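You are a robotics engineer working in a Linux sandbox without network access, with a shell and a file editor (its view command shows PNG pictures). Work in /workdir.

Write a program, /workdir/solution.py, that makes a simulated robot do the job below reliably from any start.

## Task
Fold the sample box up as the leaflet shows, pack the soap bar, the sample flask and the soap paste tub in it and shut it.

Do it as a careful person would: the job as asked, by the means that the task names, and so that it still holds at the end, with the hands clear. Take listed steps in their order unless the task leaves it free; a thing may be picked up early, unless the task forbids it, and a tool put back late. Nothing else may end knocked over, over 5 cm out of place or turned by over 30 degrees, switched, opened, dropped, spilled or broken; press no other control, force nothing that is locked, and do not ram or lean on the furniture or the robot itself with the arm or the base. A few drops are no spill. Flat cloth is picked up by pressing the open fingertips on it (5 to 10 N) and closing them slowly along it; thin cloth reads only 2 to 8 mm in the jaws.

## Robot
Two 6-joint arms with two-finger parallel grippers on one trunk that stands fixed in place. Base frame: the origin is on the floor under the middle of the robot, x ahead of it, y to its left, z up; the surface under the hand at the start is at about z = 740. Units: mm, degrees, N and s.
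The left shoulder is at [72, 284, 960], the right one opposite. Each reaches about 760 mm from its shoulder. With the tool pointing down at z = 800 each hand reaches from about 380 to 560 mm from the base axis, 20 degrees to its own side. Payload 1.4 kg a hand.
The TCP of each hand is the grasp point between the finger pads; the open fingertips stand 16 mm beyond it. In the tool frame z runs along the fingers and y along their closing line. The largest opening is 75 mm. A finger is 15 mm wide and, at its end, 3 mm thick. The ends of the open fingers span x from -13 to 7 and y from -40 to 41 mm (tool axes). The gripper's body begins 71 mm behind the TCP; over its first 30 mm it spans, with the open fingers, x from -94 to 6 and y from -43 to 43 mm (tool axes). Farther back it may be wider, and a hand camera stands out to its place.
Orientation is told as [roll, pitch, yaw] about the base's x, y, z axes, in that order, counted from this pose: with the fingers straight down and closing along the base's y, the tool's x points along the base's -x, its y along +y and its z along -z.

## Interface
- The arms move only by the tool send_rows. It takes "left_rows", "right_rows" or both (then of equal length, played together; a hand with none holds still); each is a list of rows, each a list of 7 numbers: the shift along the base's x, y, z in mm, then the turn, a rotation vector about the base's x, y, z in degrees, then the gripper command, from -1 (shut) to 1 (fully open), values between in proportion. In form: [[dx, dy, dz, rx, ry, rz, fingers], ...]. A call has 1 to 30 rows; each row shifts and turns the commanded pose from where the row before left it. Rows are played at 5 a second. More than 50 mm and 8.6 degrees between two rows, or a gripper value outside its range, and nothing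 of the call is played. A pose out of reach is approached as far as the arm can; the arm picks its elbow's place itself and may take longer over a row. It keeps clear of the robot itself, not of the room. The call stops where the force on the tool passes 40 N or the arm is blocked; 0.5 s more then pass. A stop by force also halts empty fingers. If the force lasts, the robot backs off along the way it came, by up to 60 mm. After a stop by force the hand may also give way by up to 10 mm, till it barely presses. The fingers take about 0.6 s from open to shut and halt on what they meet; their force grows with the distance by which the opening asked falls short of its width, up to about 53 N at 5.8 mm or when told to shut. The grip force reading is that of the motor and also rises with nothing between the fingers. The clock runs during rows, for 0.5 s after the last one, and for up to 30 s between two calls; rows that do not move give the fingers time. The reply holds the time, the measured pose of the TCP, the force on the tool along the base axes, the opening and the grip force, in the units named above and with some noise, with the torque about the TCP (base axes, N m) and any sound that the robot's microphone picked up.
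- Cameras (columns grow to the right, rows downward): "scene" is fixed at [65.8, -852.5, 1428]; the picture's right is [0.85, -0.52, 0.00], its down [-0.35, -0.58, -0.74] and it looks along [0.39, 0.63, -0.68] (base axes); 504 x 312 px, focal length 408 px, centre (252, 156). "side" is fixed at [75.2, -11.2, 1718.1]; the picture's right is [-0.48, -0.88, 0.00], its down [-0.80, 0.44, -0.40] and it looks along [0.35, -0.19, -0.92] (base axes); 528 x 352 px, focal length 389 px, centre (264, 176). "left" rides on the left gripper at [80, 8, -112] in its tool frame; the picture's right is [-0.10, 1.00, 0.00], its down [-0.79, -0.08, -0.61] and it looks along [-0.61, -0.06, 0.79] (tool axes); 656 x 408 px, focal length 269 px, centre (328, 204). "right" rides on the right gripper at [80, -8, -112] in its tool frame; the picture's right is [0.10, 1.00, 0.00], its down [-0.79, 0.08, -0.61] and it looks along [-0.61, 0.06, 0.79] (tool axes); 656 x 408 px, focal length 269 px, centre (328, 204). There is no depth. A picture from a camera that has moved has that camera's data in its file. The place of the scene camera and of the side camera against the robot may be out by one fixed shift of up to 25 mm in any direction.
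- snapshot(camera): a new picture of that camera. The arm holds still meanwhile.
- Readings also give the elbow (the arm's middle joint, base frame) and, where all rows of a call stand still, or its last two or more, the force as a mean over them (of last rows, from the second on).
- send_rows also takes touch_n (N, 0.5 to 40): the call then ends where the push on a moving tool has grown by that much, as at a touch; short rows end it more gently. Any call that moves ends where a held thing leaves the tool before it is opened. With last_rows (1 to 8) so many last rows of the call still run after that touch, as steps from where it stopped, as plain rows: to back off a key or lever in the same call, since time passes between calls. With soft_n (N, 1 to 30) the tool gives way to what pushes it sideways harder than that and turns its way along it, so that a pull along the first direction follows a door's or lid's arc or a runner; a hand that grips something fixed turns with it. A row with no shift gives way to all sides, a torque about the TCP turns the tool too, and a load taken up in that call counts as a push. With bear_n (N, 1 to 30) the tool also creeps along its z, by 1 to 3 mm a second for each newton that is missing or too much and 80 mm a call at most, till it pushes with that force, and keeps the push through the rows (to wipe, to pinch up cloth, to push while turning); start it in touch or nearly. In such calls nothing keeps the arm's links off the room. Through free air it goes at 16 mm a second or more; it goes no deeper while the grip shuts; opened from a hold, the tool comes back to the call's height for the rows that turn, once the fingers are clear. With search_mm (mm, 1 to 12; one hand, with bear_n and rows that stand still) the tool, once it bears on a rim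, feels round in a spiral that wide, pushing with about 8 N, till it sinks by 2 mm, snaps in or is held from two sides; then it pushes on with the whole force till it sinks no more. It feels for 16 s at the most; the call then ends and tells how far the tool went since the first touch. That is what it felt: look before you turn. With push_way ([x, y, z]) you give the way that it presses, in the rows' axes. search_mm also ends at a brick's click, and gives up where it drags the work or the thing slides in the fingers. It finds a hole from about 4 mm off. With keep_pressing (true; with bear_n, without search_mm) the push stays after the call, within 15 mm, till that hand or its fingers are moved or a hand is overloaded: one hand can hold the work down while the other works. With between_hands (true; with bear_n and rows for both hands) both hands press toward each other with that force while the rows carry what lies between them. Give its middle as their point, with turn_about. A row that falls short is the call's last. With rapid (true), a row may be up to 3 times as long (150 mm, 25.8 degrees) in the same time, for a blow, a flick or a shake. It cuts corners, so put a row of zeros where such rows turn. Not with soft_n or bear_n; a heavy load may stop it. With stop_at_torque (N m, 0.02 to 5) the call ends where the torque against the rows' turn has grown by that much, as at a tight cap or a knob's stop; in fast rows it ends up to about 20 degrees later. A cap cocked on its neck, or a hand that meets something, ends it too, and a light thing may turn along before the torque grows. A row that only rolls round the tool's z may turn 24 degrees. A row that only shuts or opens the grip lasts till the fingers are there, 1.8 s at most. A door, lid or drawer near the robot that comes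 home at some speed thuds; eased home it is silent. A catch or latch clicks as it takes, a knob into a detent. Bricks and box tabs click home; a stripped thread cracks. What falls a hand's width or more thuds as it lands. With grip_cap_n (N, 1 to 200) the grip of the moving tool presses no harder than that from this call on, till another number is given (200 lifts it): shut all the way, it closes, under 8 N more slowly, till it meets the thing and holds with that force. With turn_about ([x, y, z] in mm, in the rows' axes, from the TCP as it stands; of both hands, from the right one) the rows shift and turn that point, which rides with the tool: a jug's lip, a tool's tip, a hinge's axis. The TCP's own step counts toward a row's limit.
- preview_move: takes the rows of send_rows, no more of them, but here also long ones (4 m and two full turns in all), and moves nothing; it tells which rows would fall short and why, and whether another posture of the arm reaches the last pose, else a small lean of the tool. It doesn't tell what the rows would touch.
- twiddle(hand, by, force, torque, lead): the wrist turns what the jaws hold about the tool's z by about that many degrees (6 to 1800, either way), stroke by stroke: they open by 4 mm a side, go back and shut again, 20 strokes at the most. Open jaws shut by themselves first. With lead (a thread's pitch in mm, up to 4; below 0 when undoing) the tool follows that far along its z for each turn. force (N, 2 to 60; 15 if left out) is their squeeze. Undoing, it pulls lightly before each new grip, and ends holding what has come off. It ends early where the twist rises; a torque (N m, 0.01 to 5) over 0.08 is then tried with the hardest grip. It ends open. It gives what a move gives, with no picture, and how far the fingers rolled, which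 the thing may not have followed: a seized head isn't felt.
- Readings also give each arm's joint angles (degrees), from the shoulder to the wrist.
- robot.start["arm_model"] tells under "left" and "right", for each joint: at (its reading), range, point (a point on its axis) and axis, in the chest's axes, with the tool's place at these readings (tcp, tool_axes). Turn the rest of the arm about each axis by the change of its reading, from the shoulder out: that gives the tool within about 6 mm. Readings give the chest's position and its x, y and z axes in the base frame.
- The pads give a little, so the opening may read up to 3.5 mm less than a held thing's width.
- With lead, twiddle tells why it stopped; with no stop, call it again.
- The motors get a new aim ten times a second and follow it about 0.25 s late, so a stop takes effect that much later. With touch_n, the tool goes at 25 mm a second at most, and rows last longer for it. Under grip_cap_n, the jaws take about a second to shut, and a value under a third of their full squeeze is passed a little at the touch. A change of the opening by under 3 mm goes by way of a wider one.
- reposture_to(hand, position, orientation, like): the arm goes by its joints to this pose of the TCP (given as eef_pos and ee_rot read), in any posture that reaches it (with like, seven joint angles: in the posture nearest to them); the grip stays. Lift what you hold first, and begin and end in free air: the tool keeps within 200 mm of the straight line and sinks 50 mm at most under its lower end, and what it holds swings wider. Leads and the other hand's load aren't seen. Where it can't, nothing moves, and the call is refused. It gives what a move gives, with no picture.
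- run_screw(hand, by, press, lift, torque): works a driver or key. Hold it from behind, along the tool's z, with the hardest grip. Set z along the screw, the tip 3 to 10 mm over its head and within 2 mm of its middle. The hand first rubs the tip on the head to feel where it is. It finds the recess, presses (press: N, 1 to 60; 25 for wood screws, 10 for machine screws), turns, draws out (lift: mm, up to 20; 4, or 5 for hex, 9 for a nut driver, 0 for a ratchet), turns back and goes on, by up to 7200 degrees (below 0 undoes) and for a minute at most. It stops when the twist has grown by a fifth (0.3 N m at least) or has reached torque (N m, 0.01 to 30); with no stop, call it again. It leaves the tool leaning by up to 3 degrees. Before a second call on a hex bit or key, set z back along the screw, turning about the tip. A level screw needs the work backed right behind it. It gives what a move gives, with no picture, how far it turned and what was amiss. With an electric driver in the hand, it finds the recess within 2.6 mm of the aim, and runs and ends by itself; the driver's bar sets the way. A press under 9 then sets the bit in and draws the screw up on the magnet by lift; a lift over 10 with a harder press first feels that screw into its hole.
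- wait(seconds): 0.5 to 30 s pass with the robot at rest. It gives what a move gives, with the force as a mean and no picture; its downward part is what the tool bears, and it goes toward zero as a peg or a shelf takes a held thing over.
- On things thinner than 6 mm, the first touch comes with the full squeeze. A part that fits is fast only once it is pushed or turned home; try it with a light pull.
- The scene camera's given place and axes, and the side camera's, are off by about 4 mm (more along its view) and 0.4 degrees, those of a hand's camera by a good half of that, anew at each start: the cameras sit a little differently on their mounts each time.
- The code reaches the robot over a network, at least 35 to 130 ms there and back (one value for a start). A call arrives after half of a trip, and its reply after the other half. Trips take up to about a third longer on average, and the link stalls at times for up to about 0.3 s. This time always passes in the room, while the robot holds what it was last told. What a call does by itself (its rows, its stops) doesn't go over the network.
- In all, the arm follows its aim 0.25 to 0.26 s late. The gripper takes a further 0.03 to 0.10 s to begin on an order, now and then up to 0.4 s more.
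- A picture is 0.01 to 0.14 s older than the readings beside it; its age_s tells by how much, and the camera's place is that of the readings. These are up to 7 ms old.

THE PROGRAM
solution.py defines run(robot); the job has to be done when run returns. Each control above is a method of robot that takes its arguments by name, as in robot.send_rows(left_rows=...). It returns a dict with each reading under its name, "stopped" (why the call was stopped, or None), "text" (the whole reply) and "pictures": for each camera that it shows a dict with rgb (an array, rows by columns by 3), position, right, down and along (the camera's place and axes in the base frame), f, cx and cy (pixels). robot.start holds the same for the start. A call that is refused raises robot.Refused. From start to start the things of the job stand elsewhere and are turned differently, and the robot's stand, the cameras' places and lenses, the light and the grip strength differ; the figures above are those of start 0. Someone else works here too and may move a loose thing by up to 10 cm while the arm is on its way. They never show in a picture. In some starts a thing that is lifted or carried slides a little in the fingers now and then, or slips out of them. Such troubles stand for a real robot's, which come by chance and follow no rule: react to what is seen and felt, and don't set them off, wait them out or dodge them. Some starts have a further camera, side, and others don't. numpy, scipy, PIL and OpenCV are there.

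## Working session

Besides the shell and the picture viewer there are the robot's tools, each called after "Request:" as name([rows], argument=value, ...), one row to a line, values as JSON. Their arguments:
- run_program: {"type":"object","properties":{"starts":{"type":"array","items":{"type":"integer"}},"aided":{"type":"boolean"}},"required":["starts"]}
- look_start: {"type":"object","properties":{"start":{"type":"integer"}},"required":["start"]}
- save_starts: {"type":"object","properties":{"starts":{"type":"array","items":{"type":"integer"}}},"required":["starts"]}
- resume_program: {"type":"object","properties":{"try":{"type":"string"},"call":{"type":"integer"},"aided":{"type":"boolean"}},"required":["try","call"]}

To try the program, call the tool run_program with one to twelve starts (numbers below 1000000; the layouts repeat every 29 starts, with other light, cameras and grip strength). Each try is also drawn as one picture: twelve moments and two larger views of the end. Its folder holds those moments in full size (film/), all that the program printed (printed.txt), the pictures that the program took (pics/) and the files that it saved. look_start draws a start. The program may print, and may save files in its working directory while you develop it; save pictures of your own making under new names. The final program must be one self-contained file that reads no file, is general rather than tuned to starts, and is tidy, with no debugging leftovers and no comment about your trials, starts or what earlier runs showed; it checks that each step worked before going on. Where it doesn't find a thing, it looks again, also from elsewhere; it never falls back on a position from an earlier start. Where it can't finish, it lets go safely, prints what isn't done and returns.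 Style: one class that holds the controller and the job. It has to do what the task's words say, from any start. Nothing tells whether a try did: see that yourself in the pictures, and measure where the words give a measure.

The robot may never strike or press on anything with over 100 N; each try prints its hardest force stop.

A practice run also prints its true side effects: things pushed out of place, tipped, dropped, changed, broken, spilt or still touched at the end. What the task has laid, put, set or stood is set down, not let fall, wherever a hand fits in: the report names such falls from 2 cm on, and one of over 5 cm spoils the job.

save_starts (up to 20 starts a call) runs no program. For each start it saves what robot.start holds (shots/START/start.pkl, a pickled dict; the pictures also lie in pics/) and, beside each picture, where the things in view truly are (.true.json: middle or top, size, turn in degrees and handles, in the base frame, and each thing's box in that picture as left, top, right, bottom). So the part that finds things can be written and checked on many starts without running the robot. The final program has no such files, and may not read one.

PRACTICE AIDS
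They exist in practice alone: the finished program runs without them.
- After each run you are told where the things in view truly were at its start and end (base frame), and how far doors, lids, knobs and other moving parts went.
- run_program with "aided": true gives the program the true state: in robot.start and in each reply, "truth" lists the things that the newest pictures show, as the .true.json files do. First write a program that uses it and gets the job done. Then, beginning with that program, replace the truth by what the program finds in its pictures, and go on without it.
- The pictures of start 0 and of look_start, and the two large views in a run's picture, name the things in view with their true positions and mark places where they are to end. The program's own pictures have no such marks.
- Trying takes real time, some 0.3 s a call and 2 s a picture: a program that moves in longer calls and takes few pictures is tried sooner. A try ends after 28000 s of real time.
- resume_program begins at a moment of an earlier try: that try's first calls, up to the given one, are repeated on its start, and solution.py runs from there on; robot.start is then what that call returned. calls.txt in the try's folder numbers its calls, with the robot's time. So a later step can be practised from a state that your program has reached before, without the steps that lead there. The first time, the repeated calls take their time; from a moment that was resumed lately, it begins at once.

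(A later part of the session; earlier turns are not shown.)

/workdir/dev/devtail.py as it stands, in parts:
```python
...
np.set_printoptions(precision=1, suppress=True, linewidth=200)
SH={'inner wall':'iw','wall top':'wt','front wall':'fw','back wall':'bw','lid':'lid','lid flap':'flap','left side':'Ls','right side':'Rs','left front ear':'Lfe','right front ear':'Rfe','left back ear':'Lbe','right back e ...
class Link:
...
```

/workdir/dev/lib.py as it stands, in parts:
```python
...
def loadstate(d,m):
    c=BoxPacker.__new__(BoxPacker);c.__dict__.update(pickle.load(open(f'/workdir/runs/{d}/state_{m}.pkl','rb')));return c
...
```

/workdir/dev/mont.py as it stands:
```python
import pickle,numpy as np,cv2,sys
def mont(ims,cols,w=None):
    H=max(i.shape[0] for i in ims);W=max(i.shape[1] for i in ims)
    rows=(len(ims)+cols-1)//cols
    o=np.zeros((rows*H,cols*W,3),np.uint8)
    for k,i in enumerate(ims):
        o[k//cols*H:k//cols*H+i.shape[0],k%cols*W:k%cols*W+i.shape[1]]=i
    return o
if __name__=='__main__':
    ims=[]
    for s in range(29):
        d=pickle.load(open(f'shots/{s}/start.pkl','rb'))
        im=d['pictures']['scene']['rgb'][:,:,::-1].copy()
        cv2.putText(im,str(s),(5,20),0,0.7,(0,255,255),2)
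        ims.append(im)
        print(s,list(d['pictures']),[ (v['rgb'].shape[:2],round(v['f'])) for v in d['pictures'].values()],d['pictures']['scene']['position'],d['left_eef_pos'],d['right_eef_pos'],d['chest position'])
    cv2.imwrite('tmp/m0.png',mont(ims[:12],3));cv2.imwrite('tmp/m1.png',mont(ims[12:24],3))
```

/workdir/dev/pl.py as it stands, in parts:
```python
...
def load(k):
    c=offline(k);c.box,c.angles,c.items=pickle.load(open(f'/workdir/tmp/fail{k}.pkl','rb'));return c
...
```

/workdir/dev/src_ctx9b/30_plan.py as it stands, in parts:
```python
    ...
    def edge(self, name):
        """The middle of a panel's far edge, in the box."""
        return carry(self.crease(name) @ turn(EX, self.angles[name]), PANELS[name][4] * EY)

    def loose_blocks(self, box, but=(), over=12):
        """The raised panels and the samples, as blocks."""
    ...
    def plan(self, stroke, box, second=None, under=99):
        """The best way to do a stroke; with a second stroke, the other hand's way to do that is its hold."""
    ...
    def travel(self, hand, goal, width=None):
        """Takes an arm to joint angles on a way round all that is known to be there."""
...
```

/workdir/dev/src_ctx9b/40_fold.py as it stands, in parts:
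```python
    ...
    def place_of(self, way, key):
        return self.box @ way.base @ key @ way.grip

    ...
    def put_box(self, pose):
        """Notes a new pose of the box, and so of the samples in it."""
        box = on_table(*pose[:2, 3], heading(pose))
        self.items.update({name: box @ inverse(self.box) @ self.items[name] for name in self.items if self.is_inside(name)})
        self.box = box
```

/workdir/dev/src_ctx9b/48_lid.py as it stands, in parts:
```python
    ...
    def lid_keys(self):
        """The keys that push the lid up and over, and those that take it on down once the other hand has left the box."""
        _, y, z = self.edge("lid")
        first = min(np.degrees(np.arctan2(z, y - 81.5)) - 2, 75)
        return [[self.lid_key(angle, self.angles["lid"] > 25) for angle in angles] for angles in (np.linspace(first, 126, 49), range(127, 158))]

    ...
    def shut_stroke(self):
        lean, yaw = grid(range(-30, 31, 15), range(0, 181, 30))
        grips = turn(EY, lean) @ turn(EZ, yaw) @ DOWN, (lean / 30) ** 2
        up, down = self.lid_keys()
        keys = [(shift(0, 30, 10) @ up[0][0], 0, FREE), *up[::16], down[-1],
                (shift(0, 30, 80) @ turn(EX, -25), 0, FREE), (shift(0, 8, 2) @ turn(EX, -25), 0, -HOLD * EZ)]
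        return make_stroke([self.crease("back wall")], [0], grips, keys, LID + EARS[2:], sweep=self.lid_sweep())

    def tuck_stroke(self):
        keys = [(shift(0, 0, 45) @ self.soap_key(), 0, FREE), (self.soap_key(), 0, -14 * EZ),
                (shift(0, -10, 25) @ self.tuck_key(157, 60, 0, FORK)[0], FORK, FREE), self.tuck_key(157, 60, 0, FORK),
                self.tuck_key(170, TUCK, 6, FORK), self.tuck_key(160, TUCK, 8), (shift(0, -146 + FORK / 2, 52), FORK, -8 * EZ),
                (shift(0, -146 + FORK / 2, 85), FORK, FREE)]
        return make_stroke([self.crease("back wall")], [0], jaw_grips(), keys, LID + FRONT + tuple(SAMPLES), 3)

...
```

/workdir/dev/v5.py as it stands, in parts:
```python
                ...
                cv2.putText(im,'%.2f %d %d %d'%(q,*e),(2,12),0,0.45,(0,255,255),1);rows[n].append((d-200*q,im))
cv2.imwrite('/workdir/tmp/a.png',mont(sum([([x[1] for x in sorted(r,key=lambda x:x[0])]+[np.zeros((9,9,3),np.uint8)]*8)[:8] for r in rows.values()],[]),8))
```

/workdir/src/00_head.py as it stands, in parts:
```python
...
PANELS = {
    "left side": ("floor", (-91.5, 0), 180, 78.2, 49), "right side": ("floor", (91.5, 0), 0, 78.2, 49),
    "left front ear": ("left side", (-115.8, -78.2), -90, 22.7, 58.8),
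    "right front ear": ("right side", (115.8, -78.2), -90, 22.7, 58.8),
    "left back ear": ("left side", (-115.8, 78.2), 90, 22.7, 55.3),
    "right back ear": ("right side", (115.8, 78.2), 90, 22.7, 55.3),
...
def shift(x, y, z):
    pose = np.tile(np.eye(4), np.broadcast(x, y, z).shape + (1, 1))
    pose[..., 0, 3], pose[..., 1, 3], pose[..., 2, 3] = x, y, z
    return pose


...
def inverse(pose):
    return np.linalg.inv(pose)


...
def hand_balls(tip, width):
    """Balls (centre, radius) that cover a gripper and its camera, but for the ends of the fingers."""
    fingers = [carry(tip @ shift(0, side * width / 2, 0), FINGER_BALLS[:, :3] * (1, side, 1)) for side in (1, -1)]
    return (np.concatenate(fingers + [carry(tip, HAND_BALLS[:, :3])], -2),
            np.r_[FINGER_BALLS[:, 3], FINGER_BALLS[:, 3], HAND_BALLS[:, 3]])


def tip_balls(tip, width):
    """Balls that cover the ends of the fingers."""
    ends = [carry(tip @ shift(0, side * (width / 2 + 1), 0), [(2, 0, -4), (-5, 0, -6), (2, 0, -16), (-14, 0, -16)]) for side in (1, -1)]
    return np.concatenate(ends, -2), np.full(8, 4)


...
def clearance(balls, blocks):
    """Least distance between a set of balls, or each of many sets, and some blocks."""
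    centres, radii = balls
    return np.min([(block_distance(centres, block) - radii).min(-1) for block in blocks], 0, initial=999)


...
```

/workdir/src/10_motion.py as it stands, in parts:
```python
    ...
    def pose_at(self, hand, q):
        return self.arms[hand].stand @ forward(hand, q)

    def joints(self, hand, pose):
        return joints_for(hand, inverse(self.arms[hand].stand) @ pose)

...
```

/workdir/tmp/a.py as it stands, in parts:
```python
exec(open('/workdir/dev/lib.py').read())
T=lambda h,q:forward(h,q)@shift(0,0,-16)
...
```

```bash
cd /workdir; cat src/25_track.py src/30_plan.py src/04s_samples.py
```

```text
    # ---- keeping track

    def in_sight(self, hand, q, points):
        """Which points of the box a hand's camera sees past its fingers and the robot's body, and how near they are."""
        view, cameras = self.robot.start["pictures"][hand], self.pose_at(hand, q) @ self.arms[hand].mount
        points, eyes = carry(self.box, points), cameras[:, None, :3, 3]
        x, y, z = np.moveaxis(carry(inverse(cameras), points), -1, 0)
        past = points + (eyes - points) * (800 - points[:, 2:]) / (eyes - points)[..., 2:]
        seen = ((np.abs(x) * view["f"] < 0.92 * view["cx"] * z) & (np.abs(y) * view["f"] < 0.9 * view["cy"] * z)
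                & (y < 0.9 * np.maximum(np.abs(x) - 0.3 * z, 0) - 0.16 * z) & (np.minimum(past, 2 * past - points)[..., 0] > 165))
        return seen * np.interp(z, (150, 400), (1, 0.6)) * np.interp(unit(eyes - points)[..., 2], (0.4, 0.85), (0.3, 1))

    def view_of(self, points, weights, distances, least=0):
        """The picture of the hand that can see most of some points of the box, and which of them it shows."""
        stroke, choices = view_stroke(np.average(points, 0, weights), distances), []
        for hand in HANDS:
            if ways := self.ways_for(hand, stroke, self.box):
                sights = self.in_sight(hand, np.array([way.q[0] for way in ways]), points)
                choices += [(sight @ weights * (1 - way.cost / 15), way, sight) for way, sight in zip(ways, sights)]
        worth, way, sight = max(choices, key=lambda choice: choice[0], default=(0, None, None))
        if worth <= least:
            return [], False
        self.travel(way.hand, way.q[0], 75)
        view = self.look(way.hand)
        self.travel(way.hand, REST)
        return [view], sight > 0

    def box_state(self):
        return np.r_[self.box[:2, 3], heading(self.box), list(self.angles.values())]

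    def track_box(self, views, margins):
        """Fits the box to views, seeking it farther off where need be; gives how sure the fit is."""
        fixed = FRONT + SIDES if self.locked else ()
        margins, fits = {name: margins[name] for name in PANELS if name in margins and name not in fixed}, []
        for reach in (20, 112):
            if not fits or fits[0][1] < 0.6:
                fits.append(fit_box(views, self.box_state(), margins, reach))
        state, sure = max(fits, key=lambda fit: fit[1] + 0.15 * (fit is fits[0]))
        if sure > 0.35:
            self.put_box(on_table(*state[:3]))
            self.angles.update({name: angle for name, angle in zip(PANELS, state[3:]) if name not in fixed})
        return sure

    def observe(self, focus=()):
        """Finds where the box and the samples are and how the panels stand, most closely those in focus."""
        for wanted in (0.75, 0.5, 0):
            views, margins = [self.look("scene")], dict.fromkeys(focus, 12)
            self.track_box(views, dict.fromkeys(focus, 40))
            before, points = self.box, self.card_points()
            weights = np.repeat([1 / len(PANELS) + (name in focus) / max(len(focus), 1) for name in PANELS], len(points) // len(PANELS))
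            for least in (0, 0.13 * weights.sum()):
                view, shown = self.view_of(points, weights, (200, 260, 320), least)
                views, weights = views + view, np.where(shown, 0.05, 1) * weights
            sure = self.track_box(views, dict.fromkeys(SIDES + EARS + LID[2:], 40) | margins)
            if sure > wanted and np.linalg.norm(gap(before, self.box)) < 40:
                break
            focus = (*focus, "front wall", "back wall")
        for view in views:
            self.spot_samples(view)

    def sight_sample(self, name, view):
        """A sample's pose as a view shows it, and the share of its silhouette that bears this out."""
        fits = [fit_sample(name, view, patch) for patch in sample_patches(name, view, self.table)]
        pose, share = max(fits, key=lambda fit: fit[1], default=(np.eye(4), 0))
        turned = heading(inverse(pose) @ self.items.get(name, pose))
        return pose @ turn(EZ, turned if name == "soap paste tub" else 180 * round(turned / 180)), share

    def spot_samples(self, view):
        """Notes the samples that a view shows for the first time, or clearly in another place."""
        for name in SAMPLES:
            pose, share = self.sight_sample(name, view)
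            moved = np.linalg.norm(gap(self.items.get(name, np.eye(4)), pose))
            if share > 0.5 and moved > (np.linalg.norm((view["pose"] - pose)[:3, 3]) / 60 if share > 0.8 else 40):
                self.items[name] = pose

    def track_sample(self, name, view):
        pose, share = self.sight_sample(name, view)
        if share > 0.35:
            self.items[name] = pose
        return share > 0.35

    def check_sample(self, name, view):
        """Sets a sample's place right across the line of sight; it must still be near where it was."""
        pose, share = self.sight_sample(name, view)
        step, ray = gap(self.items[name], pose), unit((pose - view["pose"])[:3, 3])
        step[:3] -= ray * (step[:3] @ ray)
        pixels = project(view, view["pose"], carry(self.items[name], 0.8 * sample_corners(name)))
        sight = np.linspace(view["pose"][:3, 3], self.items[name][:3, 3], 30), 3
        in_view = clearance(sight, self.room + self.loose_blocks(self.box, SAMPLES)) > 0
        if share > 0.2 and np.linalg.norm(step) < 14:
            self.items[name] = nudge(self.items[name], step * (1, 1, 0, 1, 1, 1))
        elif in_view and sample(np.float32(sample_mask(name, view) | (view["covered"] > 0)), pixels, 1).mean() < 0.6:
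            raise InterruptedError("it is not where it was")

    def find_sample(self, name):
        """Looks closely at a sample where it was last seen, then all over the mat."""
        x, y = grid((-330, -130), (-300, -100, -450, 150, 380))
        spots = [self.lying(name)[:3, 3]] if name in self.items else []
        for spot in spots + list(carry(inverse(self.box) @ self.table, np.c_[x, y, 0 * x])):
            for _ in range(2):
                views, _ = self.view_of(spot + 55 * COMPASS, np.ones(len(COMPASS)), (170, 220, 280, 340))
                for view in views:
                    self.spot_samples(view)
                if not views or not self.track_sample(name, views[0]):
                    break
                if np.linalg.norm(spot - (spot := self.lying(name)[:3, 3])) < 40:
                    return
        raise InterruptedError(f"the {name} is not to be seen")

    # ---- planning

    def crease(self, name):
        """A crease's frame in the box, as the panels now stand."""
        return folded(self.angles)[PANELS[name][0]] @ flat_crease(name)

    def edge(self, name):
        """The middle of a panel's far edge, in the box."""
        return carry(self.crease(name) @ turn(EX, self.angles[name]), PANELS[name][4] * EY)

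    def loose_blocks(self, box, but=(), over=12):
        """The raised panels and the samples, as blocks."""
        poses, blocks = folded(self.angles), []
        for name, (_, _, _, half, width) in PANELS.items():
            pose = poses[name] @ flat_crease(name)
            if name not in but and max(pose[2, 3], carry(pose, width * EY)[2]) > over:
                blocks.append((box @ pose, (-half, 0, -CARD / 2), (half, width, CARD / 2)))
        for name, pose in self.items.items():
            if name not in but:
                blocks.append(sample_block(name, box @ inverse(self.box) @ pose if self.is_inside(name) else pose))
        return blocks

    def room_left(self, balls, blocks):
        """Room between an arm and the robot's body, the furniture and some more blocks."""
        return np.minimum(clearance(balls, BODY + self.room + blocks), (balls[0][..., 2] - balls[1]).min(-1) - TABLE)

    def ways_for(self, hand, stroke, box):
        """The ways in which a hand can do a stroke, the best first."""
        poses = box @ stroke.bases[:, None, None] @ stroke.keys @ stroke.grips
        q = self.joints(hand, poses)
        free = leeway(q).min(-1) * (np.abs(np.diff(q, axis=-2)).max((-1, -2), initial=0) < 110)
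        base, grip = np.nonzero(free > 2)
        if not len(base):
            return []
        q, poses = q[base, grip], poses[base, grip]
        pushing = np.any(stroke.pushes, 1)
        lead, share = lead_for(hand, q[:, pushing], carry(box @ stroke.bases[base] * (1, 1, 1, 0), stroke.pushes[pushing]))
        every = np.concatenate([q, q[:, pushing] + lead], 1)
        free = np.minimum(free[base, grip], leeway(every).min(-1) + 3)
        centres, radii = arm_balls(hand, every, np.r_[stroke.widths, stroke.widths[pushing]])
        inside = (inverse(self.table) @ poses)[..., 0, 3] - MAT[:, 0].min() - stroke.widths / 2 - 6
        blocks = self.loose_blocks(box, stroke.touches)
        room = np.min([self.room_left((centres[:, :len(pushing)], radii), blocks).min(-1),
                       clearance((centres, radii), BODY).min(-1) + 4,
                       clearance(tip_balls(poses, stroke.widths), self.room + self.loose_blocks(box, (*PANELS, *stroke.touches))).min(-1) * 2 + 8,
                       inside.min(-1, where=stroke.pushes[:, 2] < -9, initial=99)], 0)
        cost = (stroke.base_costs[base] + stroke.grip_costs[grip] + 4 * (1 - share).sum(-1)
                + tightness(free - 2, 13) + tightness(room - 1, 19)
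                + sum(1.5 * (np.abs(q - miss)[..., :5].max(-1).min(-1) < 20) for miss in self.arms[hand].misses)
                + 0.35 * np.sin(self.variant * np.array([2.4 * base + SIGN[hand], 1.7 * grip])).sum(0))
        shared = np.r_[stroke.shared, stroke.shared[pushing]]
        large = centres[:, shared][:, :, radii > 7].reshape(len(q), -1, 3).astype(np.float32)
        sizes = np.tile(radii[radii > 7], shared.sum()).astype(np.float32)
        return [SimpleNamespace(hand=hand, base=stroke.bases[base[i]], grip=stroke.grips[grip[i], 0], cost=cost[i], q=q[i],
                                keys=stroke.keys @ stroke.grips[grip[i]] @ inverse(stroke.grips[grip[i], 0]), balls=(large[i], sizes))
                for i in np.argsort(cost) if cost[i] < 99]

    def plan(self, stroke, box, second=None, under=99):
        """The best way to do a stroke; with a second stroke, the other hand's way to do that is its hold."""
        if clearance((carry(box, stroke.sweep), 0), BODY + self.room) < 4:
            return None
        best = None
        for hand in HANDS:
            ways = [way for way in self.ways_for(hand, stroke, box) if way.cost < under]
            if ways and not second:
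                best, under = ways[0], ways[0].cost
            holds = self.ways_for(OTHER[hand], second, box) if ways and second else []
            for way in ways[:4] + ways[4:40:4]:
                for first in range(0, len(holds), 30):
                    some = holds[first:first + 30]
                    if way.cost + some[0].cost >= under:
                        break
                    apart = ball_distance((np.array([hold.balls[0] for hold in some]), some[0].balls[1]), way.balls)
                    costs = way.cost + np.array([hold.cost for hold in some]) + tightness(apart - 22, 40)
                    if costs.min() < under:
                        under = costs.min()
                        best = SimpleNamespace(**{**vars(way), "cost": under, "hold": some[costs.argmin()]})
        return best

    def card_points(self, names=PANELS, changes=()):
        """Points along the edges of panels, in the box, as they now stand or with some angles changed."""
        poses = folded(self.angles | dict(changes))
        x, y = grid((-1, -0.5, 0, 0.5, 1), (0.4, 1))
        return np.concatenate([carry(poses[name] @ flat_crease(name), np.c_[x, y, 0 * x] * (*PANELS[name][3:], 0)) for name in names])

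    def box_routes(self):
        """Routes along which the box can be slid, the shortest first; a sample in the way makes a route longer."""
        x, y, yaw = grid(range(-375, -170, 20), range(-330, 250, 30), range(-180, 180, 10))
        boxes = self.table @ shift(x, y, 0) @ turn(EZ, yaw)
        blocks = [BODY[1], (np.eye(4), (-60, -460, TABLE + 57), (180, 460, 1100))] + self.room
        support = carry(inverse(self.table) @ boxes, [(0, 0, 0), (0, 70, 0)])[..., 0] - MAT[:, 0].min() > (70, 34)
        boxes = np.array([self.box, *boxes[(clearance((carry(boxes, self.card_points()), 0), blocks) > 4) & support.all(-1)]])
        samples = self.loose_blocks(self.box, (*PANELS, *filter(self.is_inside, self.items)))
        tolls = sum((clearance((carry(boxes, self.card_points()), 0), [block]) < 8 for block in samples), np.full(len(boxes), 0.5))
        tree = cKDTree(np.c_[carry(boxes, 70 * EY), 180 * boxes[:, :2, 0]])
        lengths, before = dijkstra(tree.sparse_distance_matrix(tree, 62).multiply(tolls).tocsr(), indices=0, return_predecessors=True)
        routes = {0: []}
        for i in np.argsort(lengths, kind="stable")[1:np.isfinite(lengths).sum()]:
            routes[i] = routes[before[i]] + [boxes[i]]
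            yield routes[i]

    def travel(self, hand, goal, width=None):
        """Takes an arm to joint angles on a way round all that is known to be there."""
        arm, other = self.arms[hand], self.arms[OTHER[hand]]
        width = arm.width if width is None else width
        blocks = self.loose_blocks(self.box) if self.box is not None else []
        others = arm_balls(OTHER[hand], other.aim, other.width)

        def room(q):
            """The room to each thing that is there."""
            tip, opening = forward(hand, q), max(width, arm.width, self.reading[hand + "_width"])
            (centres, radii), (ends, sizes) = arm_balls(hand, q, opening), tip_balls(tip, opening)
            centres = carry(arm.stand, np.concatenate([centres, ends, carry(tip, arm.load)], -2))
            balls = centres, np.r_[radii, sizes + 4, np.full(len(arm.load), 22)]
            return np.stack([ball_distance(balls, others) - 10, (centres[..., 2] - balls[1]).min(-1) - TABLE,
                             *(clearance(balls, [block]) for block in BODY + self.room + blocks)], -1)

        def length(starts, ends):
            q = np.linspace(*np.broadcast_arrays(starts, ends), 20)
            spare = np.min([room(end) - 3 + np.abs(q - end).max(-1, keepdims=True) / 3 for end in (arm.aim, goal)], 0)
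            lack = np.maximum(np.minimum(spare, 22) - room(q), 0).max((0, -1))
            return np.linalg.norm((q[-1] - q[0]) * (1, 1, 1, 0.6, 0.6, 0.4), axis=-1) + 100 * lack

        stops = [goal]
        if length(arm.aim, goal) > np.linalg.norm(goal - arm.aim) + 1:
            part, up, back = grid((0, 0.3, 0.7, 1), (40, 100, 170, 240), (0, 0.5))
            between = arm.aim + np.outer(part, goal - arm.aim)
            nodes = joints_for(hand, shift(0, 0, up) @ forward(hand, between + np.outer(back, (0, 1, 1, 1, 1, 0)) * (REST - between)))
            nodes = np.clip(nodes, JOINT_RANGE[:, 0] + (5, 5, 35, 5, 5, 5), JOINT_RANGE[:, 1] - 5)
            first, last = length(arm.aim, nodes), length(nodes, goal)
            a, b = np.array(grid(np.argsort(first)[:12], np.argsort(last)[:12]), int)
            best = np.argmin(first[a] + length(nodes[a], nodes[b]) + last[b])
            stops = [nodes[a[best]], nodes[b[best]], goal]
        return self.swing(hand, stops, width)

def sample_corners(name):
    """Points that span a sample, from its middle."""
    length, width, height = SAMPLES[name][0]
    radius = 6 if length > width else width / 2
    ring = (radius - 0.6) * COMPASS + np.sign(COMPASS) * (length / 2 - radius, width / 2 - radius, 0)
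    points = np.r_[ring + (height / 2 - 2) * EZ, ring - (height / 2 - 2) * EZ]
    if name == "sample flask":
        return np.r_[np.minimum(points, 28), 9.5 * COMPASS[:, ::-1] + length / 2 * EX]
    return points


def sample_mask(name, view):
    """Where a view has a sample's colours."""
    hue, saturation, value = np.moveaxis(cv2.cvtColor(cv2.GaussianBlur(view["image"], (0, 0), 0.6), cv2.COLOR_RGB2HSV), -1, 0)
    return np.any([(np.abs((hue - middle + 180) % 360 - 180) < spread) & (saturation > least) & (saturation * value > 65 * least)
                   for middle, spread, least in HUES[name]], 0)


def sample_patches(name, view, table):
    """The pixels of the largest patches on the table that have a sample's colours."""
    mask = sample_mask(name, view)
    _, labels, sizes, centres = cv2.connectedComponentsWithStats(cv2.dilate(np.uint8(mask), np.ones((5, 5))))
    spots = unproject(view, view["pose"], centres, TABLE + 12)
    rays = view["pose"][:3, 3] - spots
    likely = ((block_distance(spots, (table, (*MAT.min(0), -99), (*MAT.max(0), 99))) < 5) & (sizes[:, 4] > 90)
              & (unit(rays)[:, 2] > np.where(np.linalg.norm(rays, axis=1) < 240, 0.15, 0.42)))
    return [np.argwhere(mask & (labels == i))[:, ::-1] for i in np.argsort(-sizes[:, 4]) if i and likely[i]][:3]


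def fit_sample(name, view, patch):
    """The pose in which a sample's silhouette spans a patch of its colours, and the share of the silhouette that then fits."""
    reaches, corners = patch @ COMPASS[:, :2].T, sample_corners(name)
    clear = sample(view["covered"], patch[reaches.argmax(0)] + 3 * COMPASS[:, :2], 1) == 0
    middle = unproject(view, view["pose"], patch.mean(0), TABLE + 12)
    scale = 0.6 + 2 * view["f"] / np.linalg.norm(view["pose"][:3, 3] - middle)

    def pose(x, yaw, height):
        return on_table(*(middle[:2] + x[:2]), yaw + x[2]) @ shift(0, 0, SAMPLES[name][0][2] / 2 + height)

    def misfit(x, *start):
        lack = (project(view, view["pose"], carry(pose(x, *start), corners)) @ COMPASS[:, :2].T).max(0) - reaches.max(0) - 0.8
        return np.r_[np.where(clear, lack, np.minimum(lack, 0)) / scale, x / 30]

    fits = [(least_squares(misfit, np.zeros(3), args=start, loss="cauchy", max_nfev=15), start) for start in zip(*grid(range(0, 360, 60), (0, 24)))]
    fit, start = min(fits, key=lambda fit: fit[0].cost * (1 + fit[1][1] / 12))
    return pose(fit.x, *start), np.mean(clear & (np.abs(fit.fun[:-3]) < 1.2))
```

```bash
cd /workdir; W=170 dev/st 091_start32 23 | grep -v ' w7[45]\.\|sure' | tail -n 48; echo ------; W=190 dev/st 091_start52 9 11 | grep -v 'sure' | grep -B3 -A2 'refused\|stop\|way '| head -70
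```

```text
== STEP 23 shut the lid
=to [-375. -30. -10.]
790  L[-92 -45 60] e[-3.5 -2.4 -3.4] F[1 1 1] w29.8 g0
 vis chk [-0.8 -1. 1.2]
792  L[-92 -45 30] e[-4.5 -1.4 -1.5] F[0 1 2] w29.8 g0
793  L[-92 -45 30] e[-0.7 -1.1 -1.5] F[-1 0 2] w2.2 g59 ask(360 250 753 y-17 t0) bar(379 183 754 y159 t0) box(353 210 741 y-18 t0) fw=90 tub(307 205 753 y165 t0)
794  L[-70 -68 32] e[-5.3 -1.3 -2.2] F[-3 2 -2] w2.0 g31 Ls=90 ask(363 236 754 y-10 t0) bar(389 171 754 y165 t0) box(360 194 742 y-11 t0) tub(315 184 754 y172 t0)
795  L[-70 -68 32] e[-2.7 -2.1 -0.7] F[-1 0 -2] w2.0 g31 ask(363 236 755 y-10 t1) bar(390 171 755 y166 t1) box(361 194 743 y-10 t1) tub(316 183 755 y173 t1)
796  L[-70 -68 32] e[-1.2 -1.8 -0.6] F[0 -1 -4] w2.0 g30 ask(365 236 755 y-9 t1) bar(392 172 755 y166 t1) box(362 194 743 y-10 t1) tub(318 184 756 y173 t1)
797  L[-70 -68 32] e[3.2 1.4 -0.] F[-1 -1 -2] w30.3 g0 ask(365 236 753 y-9 t0) bar(392 172 754 y166 t0) box(363 194 741 y-10 t0) bw=27 tub(318 184 753 y173 t0)
798  L[-70 -68 65] e[2.5 1.9 -0.1] F[-1 -2 -2] w30.3 g0
800  L[-104 126 311] e[-3.3 1. -0.6] F[1 -2 -1] w30.3 g0
 vis obs 8s [-1.4 -1. 0.3]
 way left cost 3.16 base [0. 81.5 1.4] z [0.3 0. -1.] x [-1. 0. -0.3]
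 way right cost 1.87 base [0. 81.5 1.4] z [0.2 0. -1.] x [1. -0. 0.2]
808  R[22 -25 71] e[-6.4 -2.1 -3.4] F[1 0 1] w0.2 g41
 vis chk [-1.6 0.6 0.3]
810  R[22 -25 32] e[-5.6 -0.2 -2.1] F[-1 0 1] w0.2 g41
811  R[22 -25 32] e[-2. 2.8 1.6] F[-1 0 2] w0.2 g41
812  R[22 -25 32] e[-1.5 1.6 0.7] F[0 0 2] w0.2 g41
813  R[22 -25 26] e[-3.1 -1.1 0.] F[-2 -1 7] w0.2 g41 box(363 195 741 y-10 t0)
814  R[22 -25 26] e[-3.6 -1.4 -1.3] F[-2 -4 10] w0.2 g41
815  R[22 -25 26] e[-4.8 -3. -4.6] F[-2 -2 16] w0.2 g41
816  L[0 282 57] e[-2.1 2.4 -5.8] F[-3 -5 1] w0.1 g44 bar(393 172 754 y166 t0) flap=54 fw=89 lid=-4
817  L[0 252 47] e[-2.3 -0.9 -0.8] F[3 5 -2] w0.1 g45 flap=53 lid=-3
819  L[0 26 132] e[-5.1 -3.6 -1.4] F[2 1 1] w0.1 g45 bar(394 172 754 y166 t0) bw=16 tub(319 184 753 y173 t0)
820  R[22 -25 26] e[0.6 -1. -0.4] F[-2 -3 5] w0.2 g41 ask(366 236 753 y-9 t0) bar(394 173 754 y166 t0)
821  R[22 -55 71] e[-0.6 1.7 0.2] F[1 5 -2] w0.2 g40
822  R[36 -537 309] e[-0.4 1.5 -1.5] F[0 0 -3] w0.2 g41
824  L[0 11 84] e[-4.6 1.1 -6.2] F[-1 0 2] w0.1 g44
825  L[0 11 84] e[-3.4 0.5 -3.7] F[1 1 -3] w0.1 g44
826  L[0 11 84] e[-1. 0.7 -3.2] F[1 1 -1] w0.1 g45
827  L[0 11 84] e[-0.2 0.8 -0.6] F[1 2 -2] w0.1 g45
828  R[0 -69 124] e[-6. 1.1 -1.8] F[-1 -6 0] w45.7 g0
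829  R[0 -59 111] e[-4.8 -1.3 -0.9] F[-2 -7 0] w45.7 g0
830  R[0 -59 111] e[-2.4 2.6 1.6] F[-2 -7 0] w45.7 g0
831  R[0 -59 111] e[-1.6 2.3 0.2] F[-2 -7 0] w45.7 g0
832  R[0 -59 111] e[0.3 -1.3 -2.4] F[2 7 0] w45.7 g0
833  R[0 -59 99] e[-2.5 -5.6 -4.6] F[0 1 3] w45.7 g0
834  L[0 26 99] e[1.2 0.9 1.9] F[0 -1 -2] w0.1 g44
835  L[0 93 23] e[-5.4 0. -0.9] F[0 2 2] w0.1 g44
836  L[0 87 9] e[-3.7 1.1 -0.7] F[0 0 4] w0.1 g44
837  L[0 87 9] e[-2.3 -0.8 -1.4] F[-4 0 3] w0.1 g45 ask(366 236 753 y-10 t0)
838  L[0 87 3] e[-2.6 -0.2 3.3] F[-4 1 10] w0.1 g44 bar(394 172 754 y166 t0) box(363 194 741 y-10 t0) bw=15
839  L[0 87 3] e[-3.2 1. 1.5] F[-3 3 16] w0.1 g45 bw=2 lid=-2
840  L[0 87 3] e[-3.3 2. 0.2] F[-3 2 27] w0.1 g44 bw=1 lid=-0
!! leeway right -10 [66.3 81.6 3.2 96.7 99.9 -103.7]
END began 65 real 2548 cpu 254
------
302  L[26 2 176] e[1.6 2.3 1.5] F[1 -1 1] w75.1 g0
304  L[100 -80 306] e[1.6 0.4 2.3] F[-1 0 -1] w75.1 g0
 vis obs 3s [3.1 5. -0.9]
 way left cost 3.98 base [91.5 -78.2 1.4] z [-0.1 0. -1.] x [-0. -1. 0.]
 way right cost 3.99 base [-45. 250. 2.8] z [0.7 -0.4 -0.6] x [-0.7 -0.2 -0.7]
306 stop right hand out of reach, approached as far as the arm can: row 8 (row 8: the arm would meet the robot's body; short by 14.0 mm and 1.0 degrees) w75.1 g0 w0.0 g39 
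308  R[-19 -67 102] e[0. 0. 0.] F[2 1 1] w0.0 g40
!! failed the arm was stopped on its way
309  L[88 -94 306] e[0.1 1.5 -3.] F[1 1 0] w75.1 g0
311  R[-586 -195 309] e[-2.5 1.9 1.7] F[0 -2 3] w0.0 g40
--
326  L[-5 52 186] e[3.8 0.3 -0.2] F[0 -1 1] w74.8 g0
328  L[133 -104 306] e[-3.3 3.5 -1.2] F[-1 0 -2] w74.8 g0
 vis obs 5s [-0.9 6.6 0.] Ls=71(82)
 way left cost 2.38 base [91.5 -78.2 1.4] z [-0.1 0. -1.] x [-0. -1. 0.]
 way right cost 1.49 base [-45. 250. 2.8] z [0.3 -0.6 -0.8] x [-0.9 -0.1 -0.3]
330 stop right hand out of reach, approached as far as the arm can: row 6 (row 6: the arm would meet the other arm; short by 26.0 mm and 3.0 degrees) w74.8 g0 w0.0 g40 
332  R[-48 -12 97] e[0. 0. 0.] F[-1 0 1] w0.0 g39
!! failed the arm was stopped on its way
333  L[110 -110 306] e[-1. 2. -2.3] F[-2 2 -3] w74.8 g0
334  R[-572 -95 309] e[-0.1 -0.5 0.2] F[1 -1 4] w0.0 g40
--
 vis obs 5s [-1.7 2.5 -0.2] Rs=86(82)
MARK 10 call 338
== STEP 11 fold the right front ear in
340 stop right hand out of reach, approached as far as the arm can: row 5 (row 5: the arm would meet the other arm; short by 18.0 mm and 2.0 degrees) w74.8 g0 w0.0 g39 
342  R[-48 -10 99] e[0. 0. 0.] F[1 0 0] w0.0 g40
!! failed the arm was stopped on its way
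343  L[111 -106 306] e[0.2 -0.3 0.4] F[1 -2 4] w74.8 g0
344  R[-571 -93 309] e[-0.9 -0.5 1.7] F[1 -2 2] w0.0 g39
```

View /workdir/runs/091_start32/film.png

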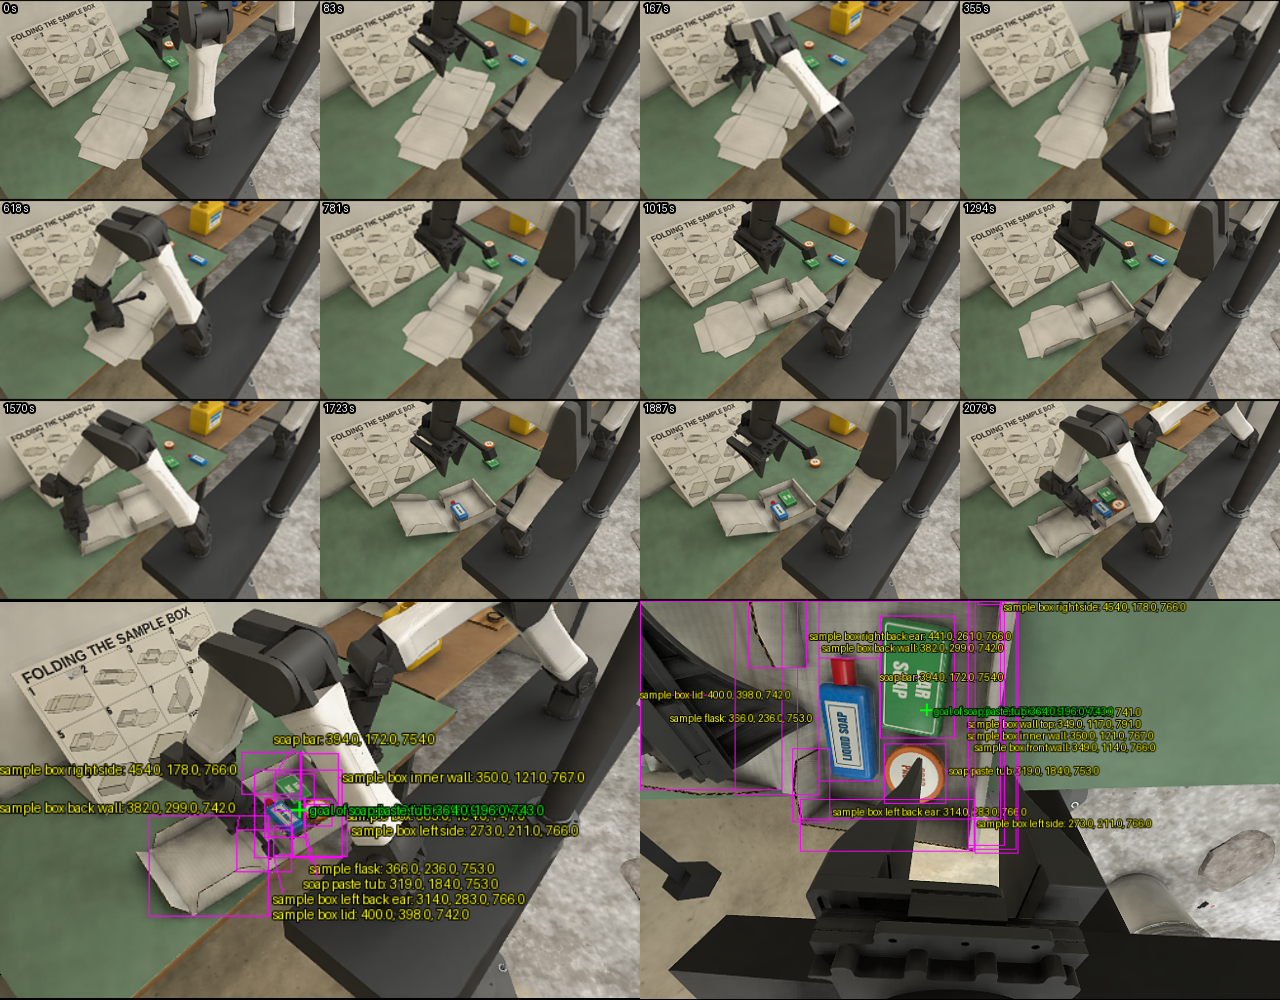

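```bash
cd /workdir; W=220 dev/st 091_start32 23 | grep  'look\|^80[0-9]' | head; sed -n 1,200p dev/lib.py; ls runs/091_start32/ | tail -n 12; grep -n "^81[5-8]" runs/091_start32/calls.txt | cut -c1-300
```

```text
800  L[-104 126 311] e[-3.3 1. -0.6] F[1 -2 -1] w30.3 g0
802  L[-54 52 210] e[1.4 4.4 -4.4] F[0 0 1] w74.5 g0
804  L[-85 123 311] e[-4.3 1.4 2.2] F[-1 -2 -2] w74.5 g0
805  R[56 10 93] e[-8.4 1.6 -0.2] F[-3 -7 0] w75.3 g0
807  R[46 -539 309] e[-1.1 -0.4 -1.1] F[3 1 2] w75.3 g0
808  R[22 -25 71] e[-6.4 -2.1 -3.4] F[1 0 1] w0.2 g41
import sys,pickle,glob,time,os;sys.path.insert(0,'/workdir/dev')
exec(compile(''.join(open(f).read() for f in sorted(glob.glob('/workdir/src/[0-8]*.py'))),'src','exec'))
open('/workdir/src','r') if 0 else None
from mont import mont
np.set_printoptions(precision=1, suppress=True, linewidth=200)
TR=pickle.load(open('/workdir/dev/true.pkl','rb'))
def startviews(k):
    st=pickle.load(open(f'/workdir/shots/{k}/start.pkl','rb'))
    return st,{n:dict(v,image=v['rgb'].astype(np.float32),pose=frame(np.c_[v["right"],v["down"],v["along"]],v["position"])) for n,v in st['pictures'].items()}
exec(open('/workdir/dev/devtail.py').read())
TB=pickle.load(open('/workdir/dev/tables.pkl','rb'))
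def offline(k):
    st=pickle.load(open(f'/workdir/shots/{k}/start.pkl','rb'))
    c=BoxPacker(SimpleNamespace(start=st));c.T=dict(TR[k][3]);c.T.pop('box folding leaflet',0);trueroom(c);setroom(c,TB[k]);c.box=on_table(*TR[k][:3])
    for a in c.arms.values(): a.aim=REST
    return c
def loadstate(d,m):
    c=BoxPacker.__new__(BoxPacker);c.__dict__.update(pickle.load(open(f'/workdir/runs/{d}/state_{m}.pkl','rb')));return c
_W={}
def loadview(f):
    d=os.path.dirname(f)
    if d not in _W: _W[d]=pickle.load(open(max(glob.glob(d+'/state_*.pkl'),key=os.path.getmtime),'rb'))
    v=pickle.load(open(f,'rb'));cam=f[:-4].split('_')[-1];v['cam']=cam;v['state']=_W[d]
    v['image']=v['rgb'].astype(np.float32)*(170/np.maximum(_W[d]['whites'].get(cam,np.array([170,170,170],np.float32)),60));return v
v752_left.pkl
v755_left.pkl
v758_right.pkl
v761_left.pkl
v783_scene.pkl
v785_left.pkl
v788_left.pkl
v791_left.pkl
v801_scene.pkl
v803_left.pkl
v806_right.pkl
v809_right.pkl
815:815 2023.3 s send_rows
816:816 2026.5 s send_rows
817:817 2027.7 s send_rows
818:818 2034.3 s send_rows
```

```bash
cd /workdir; cat > tmp/t.py <<'EOF'
exec(open('dev/lib.py').read())
c=loadstate('091_start32','22');v=pickle.load(open('runs/091_start32/v809_right.pkl','rb'))
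c.put_box(v['box']);c.angles=v['angles'];c.arms=v['arms'];c.reading=v['reading'];c.variant=0
print({SH[n]:round(a) for n,a in c.angles.items()})
print({SH[n]:round(v['T'][n]['now']) for n in PANELS})
w=c.plan(c.shut_stroke(),c.box,c.tuck_stroke());print(w.hand,w.cost)
up,down=c.lid_keys()
B=inverse(c.box)
def swing(hand,stops,width):
    a=c.arms[hand].aim
    for s in stops:
        for q in np.linspace(a,s,8):
            P=c.pose_at(hand,q);bl=c.loose_blocks(c.box)
            print((B@P)[:3,3].round(),(B@P)[:3,2].round(2),(B@P)[:3,0].round(2),round(float(clearance(hand_balls(P,0),bl))),round(float(clearance(tip_balls(P,0),bl))))
        a=s
c.swing=swing
c.travel(w.hand,c.joints(w.hand,c.place_of(w,shift(0,30,10)@up[0][0])),0)
print(c.edge('lid'),c.edge('lid flap'))
EOF
python3 tmp/t.py
```

```text
{'Ls': 90, 'Rs': 90, 'Lfe': 90, 'Rfe': 90, 'Lbe': 89, 'Rbe': 87, 'fw': 90, 'wt': 90, 'iw': 90, 'bw': 27, 'lid': 0, 'flap': 61, 'Lw': 100, 'Rw': 99}
{'Ls': 90, 'Rs': 89, 'Lfe': 90, 'Rfe': 90, 'Lbe': 90, 'Rbe': 88, 'fw': 90, 'wt': 83, 'iw': 96, 'bw': 27, 'lid': -1, 'flap': 60, 'Lw': 98, 'Rw': 98}
left 3.153287056224762
[-100.  126.  311.] [ 0.3  0.1 -0.9] [-0.9 -0.3 -0.3] 239 217
[-73. 144. 292.] [ 0.2  0.  -1. ] [-0.9 -0.3 -0.2] 214 191
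[-47. 166. 267.] [ 0.2 -0.1 -1. ] [-0.9 -0.2 -0.2] 180 162
[-27. 191. 236.] [ 0.2 -0.2 -1. ] [-1.  -0.2 -0.1] 139 123
[-11. 216. 198.] [ 0.2 -0.3 -0.9] [-1.  -0.2 -0.1] 93 77
[ -1. 241. 155.] [ 0.2 -0.4 -0.9] [-1.  -0.1 -0.1] 44 27
[  2. 263. 108.] [ 0.2 -0.5 -0.8] [-1.  -0.1 -0.2] 8 -4
[  0. 282.  57.] [ 0.3 -0.6 -0.8] [-1.  -0.1 -0.2] 28 31
[  0.  261.5  92.8] [  0.  263.1 132.9]
```

```bash
cd /workdir; W=200 dev/st 091_start48 19 | grep -v ' w7[45]\.\|sure' | tail -n 32; echo ------; W=190 dev/st 091_start54 20 23 | grep  'way\|chks\|sample\|fail\|STEP'; grep -n "bar(\|tub(" runs/091_start48/log.txt | cut -c1-160 | head -20
```

```text
== STEP 19 pack the sample flask
 sample sample flask 1.00 [-2.7 1. 0.5]
 way left cost 12.27 base [-14.4 -346. 0.] z [-0.8 -0.1 -0.6] x [0.6 -0.1 -0.8]
727  L[-227 283 48] e[5.2 1.4 -2.1] F[6 -5 1] w61.6 g0
 chks sample flask 0.92 [-2.7 1. 0.5] [-3.3 1.3 0.5] [-2.7 1.1 0.5]
729  L[-228 281 38] e[-1.6 1.8 8.5] F[0 1 2] w61.6 g0
730  L[-228 281 38] e[-0.2 -2.5 -2.4] F[1 -1 3] w61.6 g0
731  L[-228 281 38] e[0.2 -1.3 -2.5] F[7 -7 2] w61.6 g0
732  L[-228 281 38] e[-0.4 -1.1 -0.6] F[7 -6 2] w61.6 g0
733  L[-228 281 13] e[-1.5 0.1 6.2] F[4 -3 1] w61.6 g0
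734  L[-228 281 13] e[-1.2 1. 3.] F[-1 0 2] w61.6 g0
735  L[-228 281 13] e[1.2 0.5 -2.6] F[4 -4 2] w0.0 g0 ask(739 -25 750 y143 t0)
736  L[-228 281 13] e[1.3 0.5 -2.7] F[5 -3 2] w0.0 g0
737  L[-228 281 13] e[1.4 0.6 -3.1] F[5 -5 1] w11.1 g0
738  L[-228 281 68] e[1.3 0.3 -3.8] F[0 -1 -2] w11.1 g0
739  R[273 520 308] e[2.1 -1.2 -1.5] F[-1 0 1] w0.4 g45
740  L[70 -134 312] e[3.3 0.6 3.] F[-1 1 2] w11.1 g0
 vis obs 5s [0.6 -1.4 0.1]
MARK 19 call 747
------
== STEP 20 pack the soap paste tub
 sample soap paste tub 0.31 [15.1 -55.6 0.5]
 sample soap paste tub 0.97 [-1. -4.2 0.5]
 sample soap paste tub 0.36 [12.2 -46.4 0.5]
 sample soap paste tub 0.39 [-10. -18.4 0.5]
 sample soap paste tub 0.36 [8.9 -26. 0.5]
 way left cost 11.33 base [5.1 -167.4 0.] z [-0.1 0.7 -0.7] x [-0.2 -0.7 -0.7]
 chks soap paste tub 0.94 [8.9 -26. 0.5] [0.3 -4.4 0.5] [8.9 -26. 0.5]
!! failed it is not where it was
== STEP 21 pack the soap paste tub
 sample soap paste tub 0.00 [-702.7 -206.5 -750.]
 sample soap paste tub 0.00 [-702.7 -206.5 -750.]
 sample soap paste tub 0.00 [-702.7 -206.5 -750.]
 sample soap paste tub 0.00 [-702.7 -206.5 -750.]
 sample soap paste tub 0.00 [-702.7 -206.5 -750.]
 sample soap paste tub 0.31 [65.6 -275. 0.5]
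 sample soap paste tub 0.19 [23.8 -21.8 0.5]
 sample soap paste tub 0.00 [-702.7 -206.5 -750.]
 sample soap paste tub 0.00 [-702.7 -206.5 -750.]
 sample soap paste tub 0.00 [-702.7 -206.5 -750.]
!! failed the soap paste tub is not to be seen
== STEP 22 pack the soap paste tub
 sample soap paste tub 0.39 [11.8 -38.2 0.5]
 way left cost 6.54 base [-58.7 -448.8 0.] z [-0.5 0.5 -0.7] x [0.5 -0.5 -0.7]
 chks soap paste tub 1.00 [11.8 -38.2 0.5] [1.3 -3.3 0.5] [11.8 -38.2 0.5]
!! failed it is not where it was
== STEP 23 pack the soap paste tub
 sample soap paste tub 0.36 [10.9 -38.5 0.5]
 way left cost 5.22 base [3.4 -167.8 0.] z [0.1 0.7 -0.7] x [-0.1 -0.7 -0.7]
 chks soap paste tub 1.00 [10.9 -38.5 0.5] [1. -3.9 0.5] [10.9 -38.5 0.5]
!! failed it is not where it was
1:1 look scene ask(717 26 750 y-179 t0) bar(526 -97 751 y-21 t0) box(384 181 741 y38 t0) tub(593 -3 750 y114 t0)
379:294 810.4 R aim[ -12 -160   30] e[-3.1  3.1 -0.3] F[-6 -1  0] w63.7 g0 bar(602 -129 751 y-23 t0)
456:354 1007.6 R aim[ 147 -218    7] e[-0.   0.1 -1.6] F[-3  0  3] w53.3 g34 tub(594 -3 750 y114 t0)
457:355 1008.6 R aim[ 147 -218   27] e[ -5.    0.7 -12.6] F[-2  0 -4] w53.3 g35 tub(588 -6 760 y114 t2)
458:356 1012.7 R aim[ 137 -249   27] e[ 2.4  1.8 12.3] F[ 6 -1 -1] w53.3 g34 tub(600 -29 784 y59 t0)
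459:357 1013.7 R aim[ 137 -249   27] e[-0.7  0.   0.3] F[ 0 -1  2] w53.3 g35 tub(598 -32 771 y58 t1)
460:358 1014.7 R aim[ 137 -249   17] e[-0.9  0.1  1.5] F[ 0 -1  1] w53.3 g34 tub(598 -32 762 y58 t1)
461:359 1016.4 R aim[ 137 -249    7] e[-5.2 -0.1 -0.8] F[-2  0  7] w53.3 g34 tub(595 -34 751 y58 t1)
462:360 1017.3 R aim[ 137 -249    7] e[-3.4 -0.2 -0.3] F[0 0 2] w53.3 g35 tub(596 -33 751 y58 t1)
463:361 1018.6 R aim[ 137 -249    7] e[-1.2  0.1  1.1] F[1 0 2] w64.4 g0 tub(596 -33 750 y58 t0)
```

```bash
cd /workdir; grep -n "look" runs/091_start54/log.txt | tail -n 38 | awk '{printf "%s %s; ", $1,$3}'; grep -n "chks" runs/091_start54/log.txt | cut -c1-60; cat dev/mont.py
```

```text
983:788 right; 991:791 left; 996:794 left; 1017:814 scene; 1020:816 left; 1023:819 right; 1031:822 left; 1035:825 right; 1039:828 left; 1043:831 right; 1047:834 left; 1052:837 left; 1057:840 scene; 1060:842 left; 1063:845 right; 1071:848 left; 1075:851 right; 1079:854 right; 1083:857 right; 1087:860 left; 1091:863 left; 1095:866 left; 1099:869 left; 1103:872 left; 1107:875 left; 1113:879 scene; 1116:881 left; 1119:884 right; 1127:887 left; 1132:890 left; 1137:893 scene; 1140:895 left; 1143:898 right; 1151:901 left; 1156:904 left; 1161:907 scene; 1164:909 left; 1167:912 left; 312:  chks soap bar 0.78 [-4.7 -1.3  0. ] [-4.1 -0.8  0. ] [
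542:  chks soap bar 0.67 [-5.4 -1.2  0. ] [-3.6 -0.2  0. ] [
957:  chks sample flask 1.00 [-5.  -2.9  0.5] [-3.5 -2.4  0.
997:  chks soap bar 0.58 [6.9 0.5 0. ] [6.  1.8 0. ] [5.9 1.
1053:  chks soap paste tub 0.94 [  8.9 -26.    0.5] [ 0.3 -4
1133:  chks soap paste tub 1.00 [ 11.8 -38.2   0.5] [ 1.3 -3
1157:  chks soap paste tub 1.00 [ 10.9 -38.5   0.5] [ 1.  -3
import pickle,numpy as np,cv2,sys
def mont(ims,cols,w=None):
    H=max(i.shape[0] for i in ims);W=max(i.shape[1] for i in ims)
    rows=(len(ims)+cols-1)//cols
    o=np.zeros((rows*H,cols*W,3),np.uint8)
    for k,i in enumerate(ims):
        o[k//cols*H:k//cols*H+i.shape[0],k%cols*W:k%cols*W+i.shape[1]]=i
    return o
if __name__=='__main__':
    ims=[]
    for s in range(29):
        d=pickle.load(open(f'shots/{s}/start.pkl','rb'))
        im=d['pictures']['scene']['rgb'][:,:,::-1].copy()
        cv2.putText(im,str(s),(5,20),0,0.7,(0,255,255),2)
        ims.append(im)
        print(s,list(d['pictures']),[ (v['rgb'].shape[:2],round(v['f'])) for v in d['pictures'].values()],d['pictures']['scene']['position'],d['left_eef_pos'],d['right_eef_pos'],d['chest position'])
    cv2.imwrite('tmp/m0.png',mont(ims[:12],3));cv2.imwrite('tmp/m1.png',mont(ims[12:24],3))
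```

```bash
cd /workdir; cat > dev/pics.py <<'EOF'
exec(open('/workdir/dev/lib.py').read())
d=sys.argv[1];ims=[]
for n in sys.argv[2:]:
    f=glob.glob(f'/workdir/runs/{d}/v{int(n):03d}_*.pkl')[0];v=pickle.load(open(f,'rb'));im=v['rgb'][:,:,::-1].copy();cv2.putText(im,f.split('/')[-1],(5,20),0,0.6,(0,255,255),2);ims.append(im)
cv2.imwrite('/workdir/tmp/a.png',mont(ims,2))
EOF
python3 dev/pics.py 091_start54 822 825 828 837
```

```text
(no output)
```

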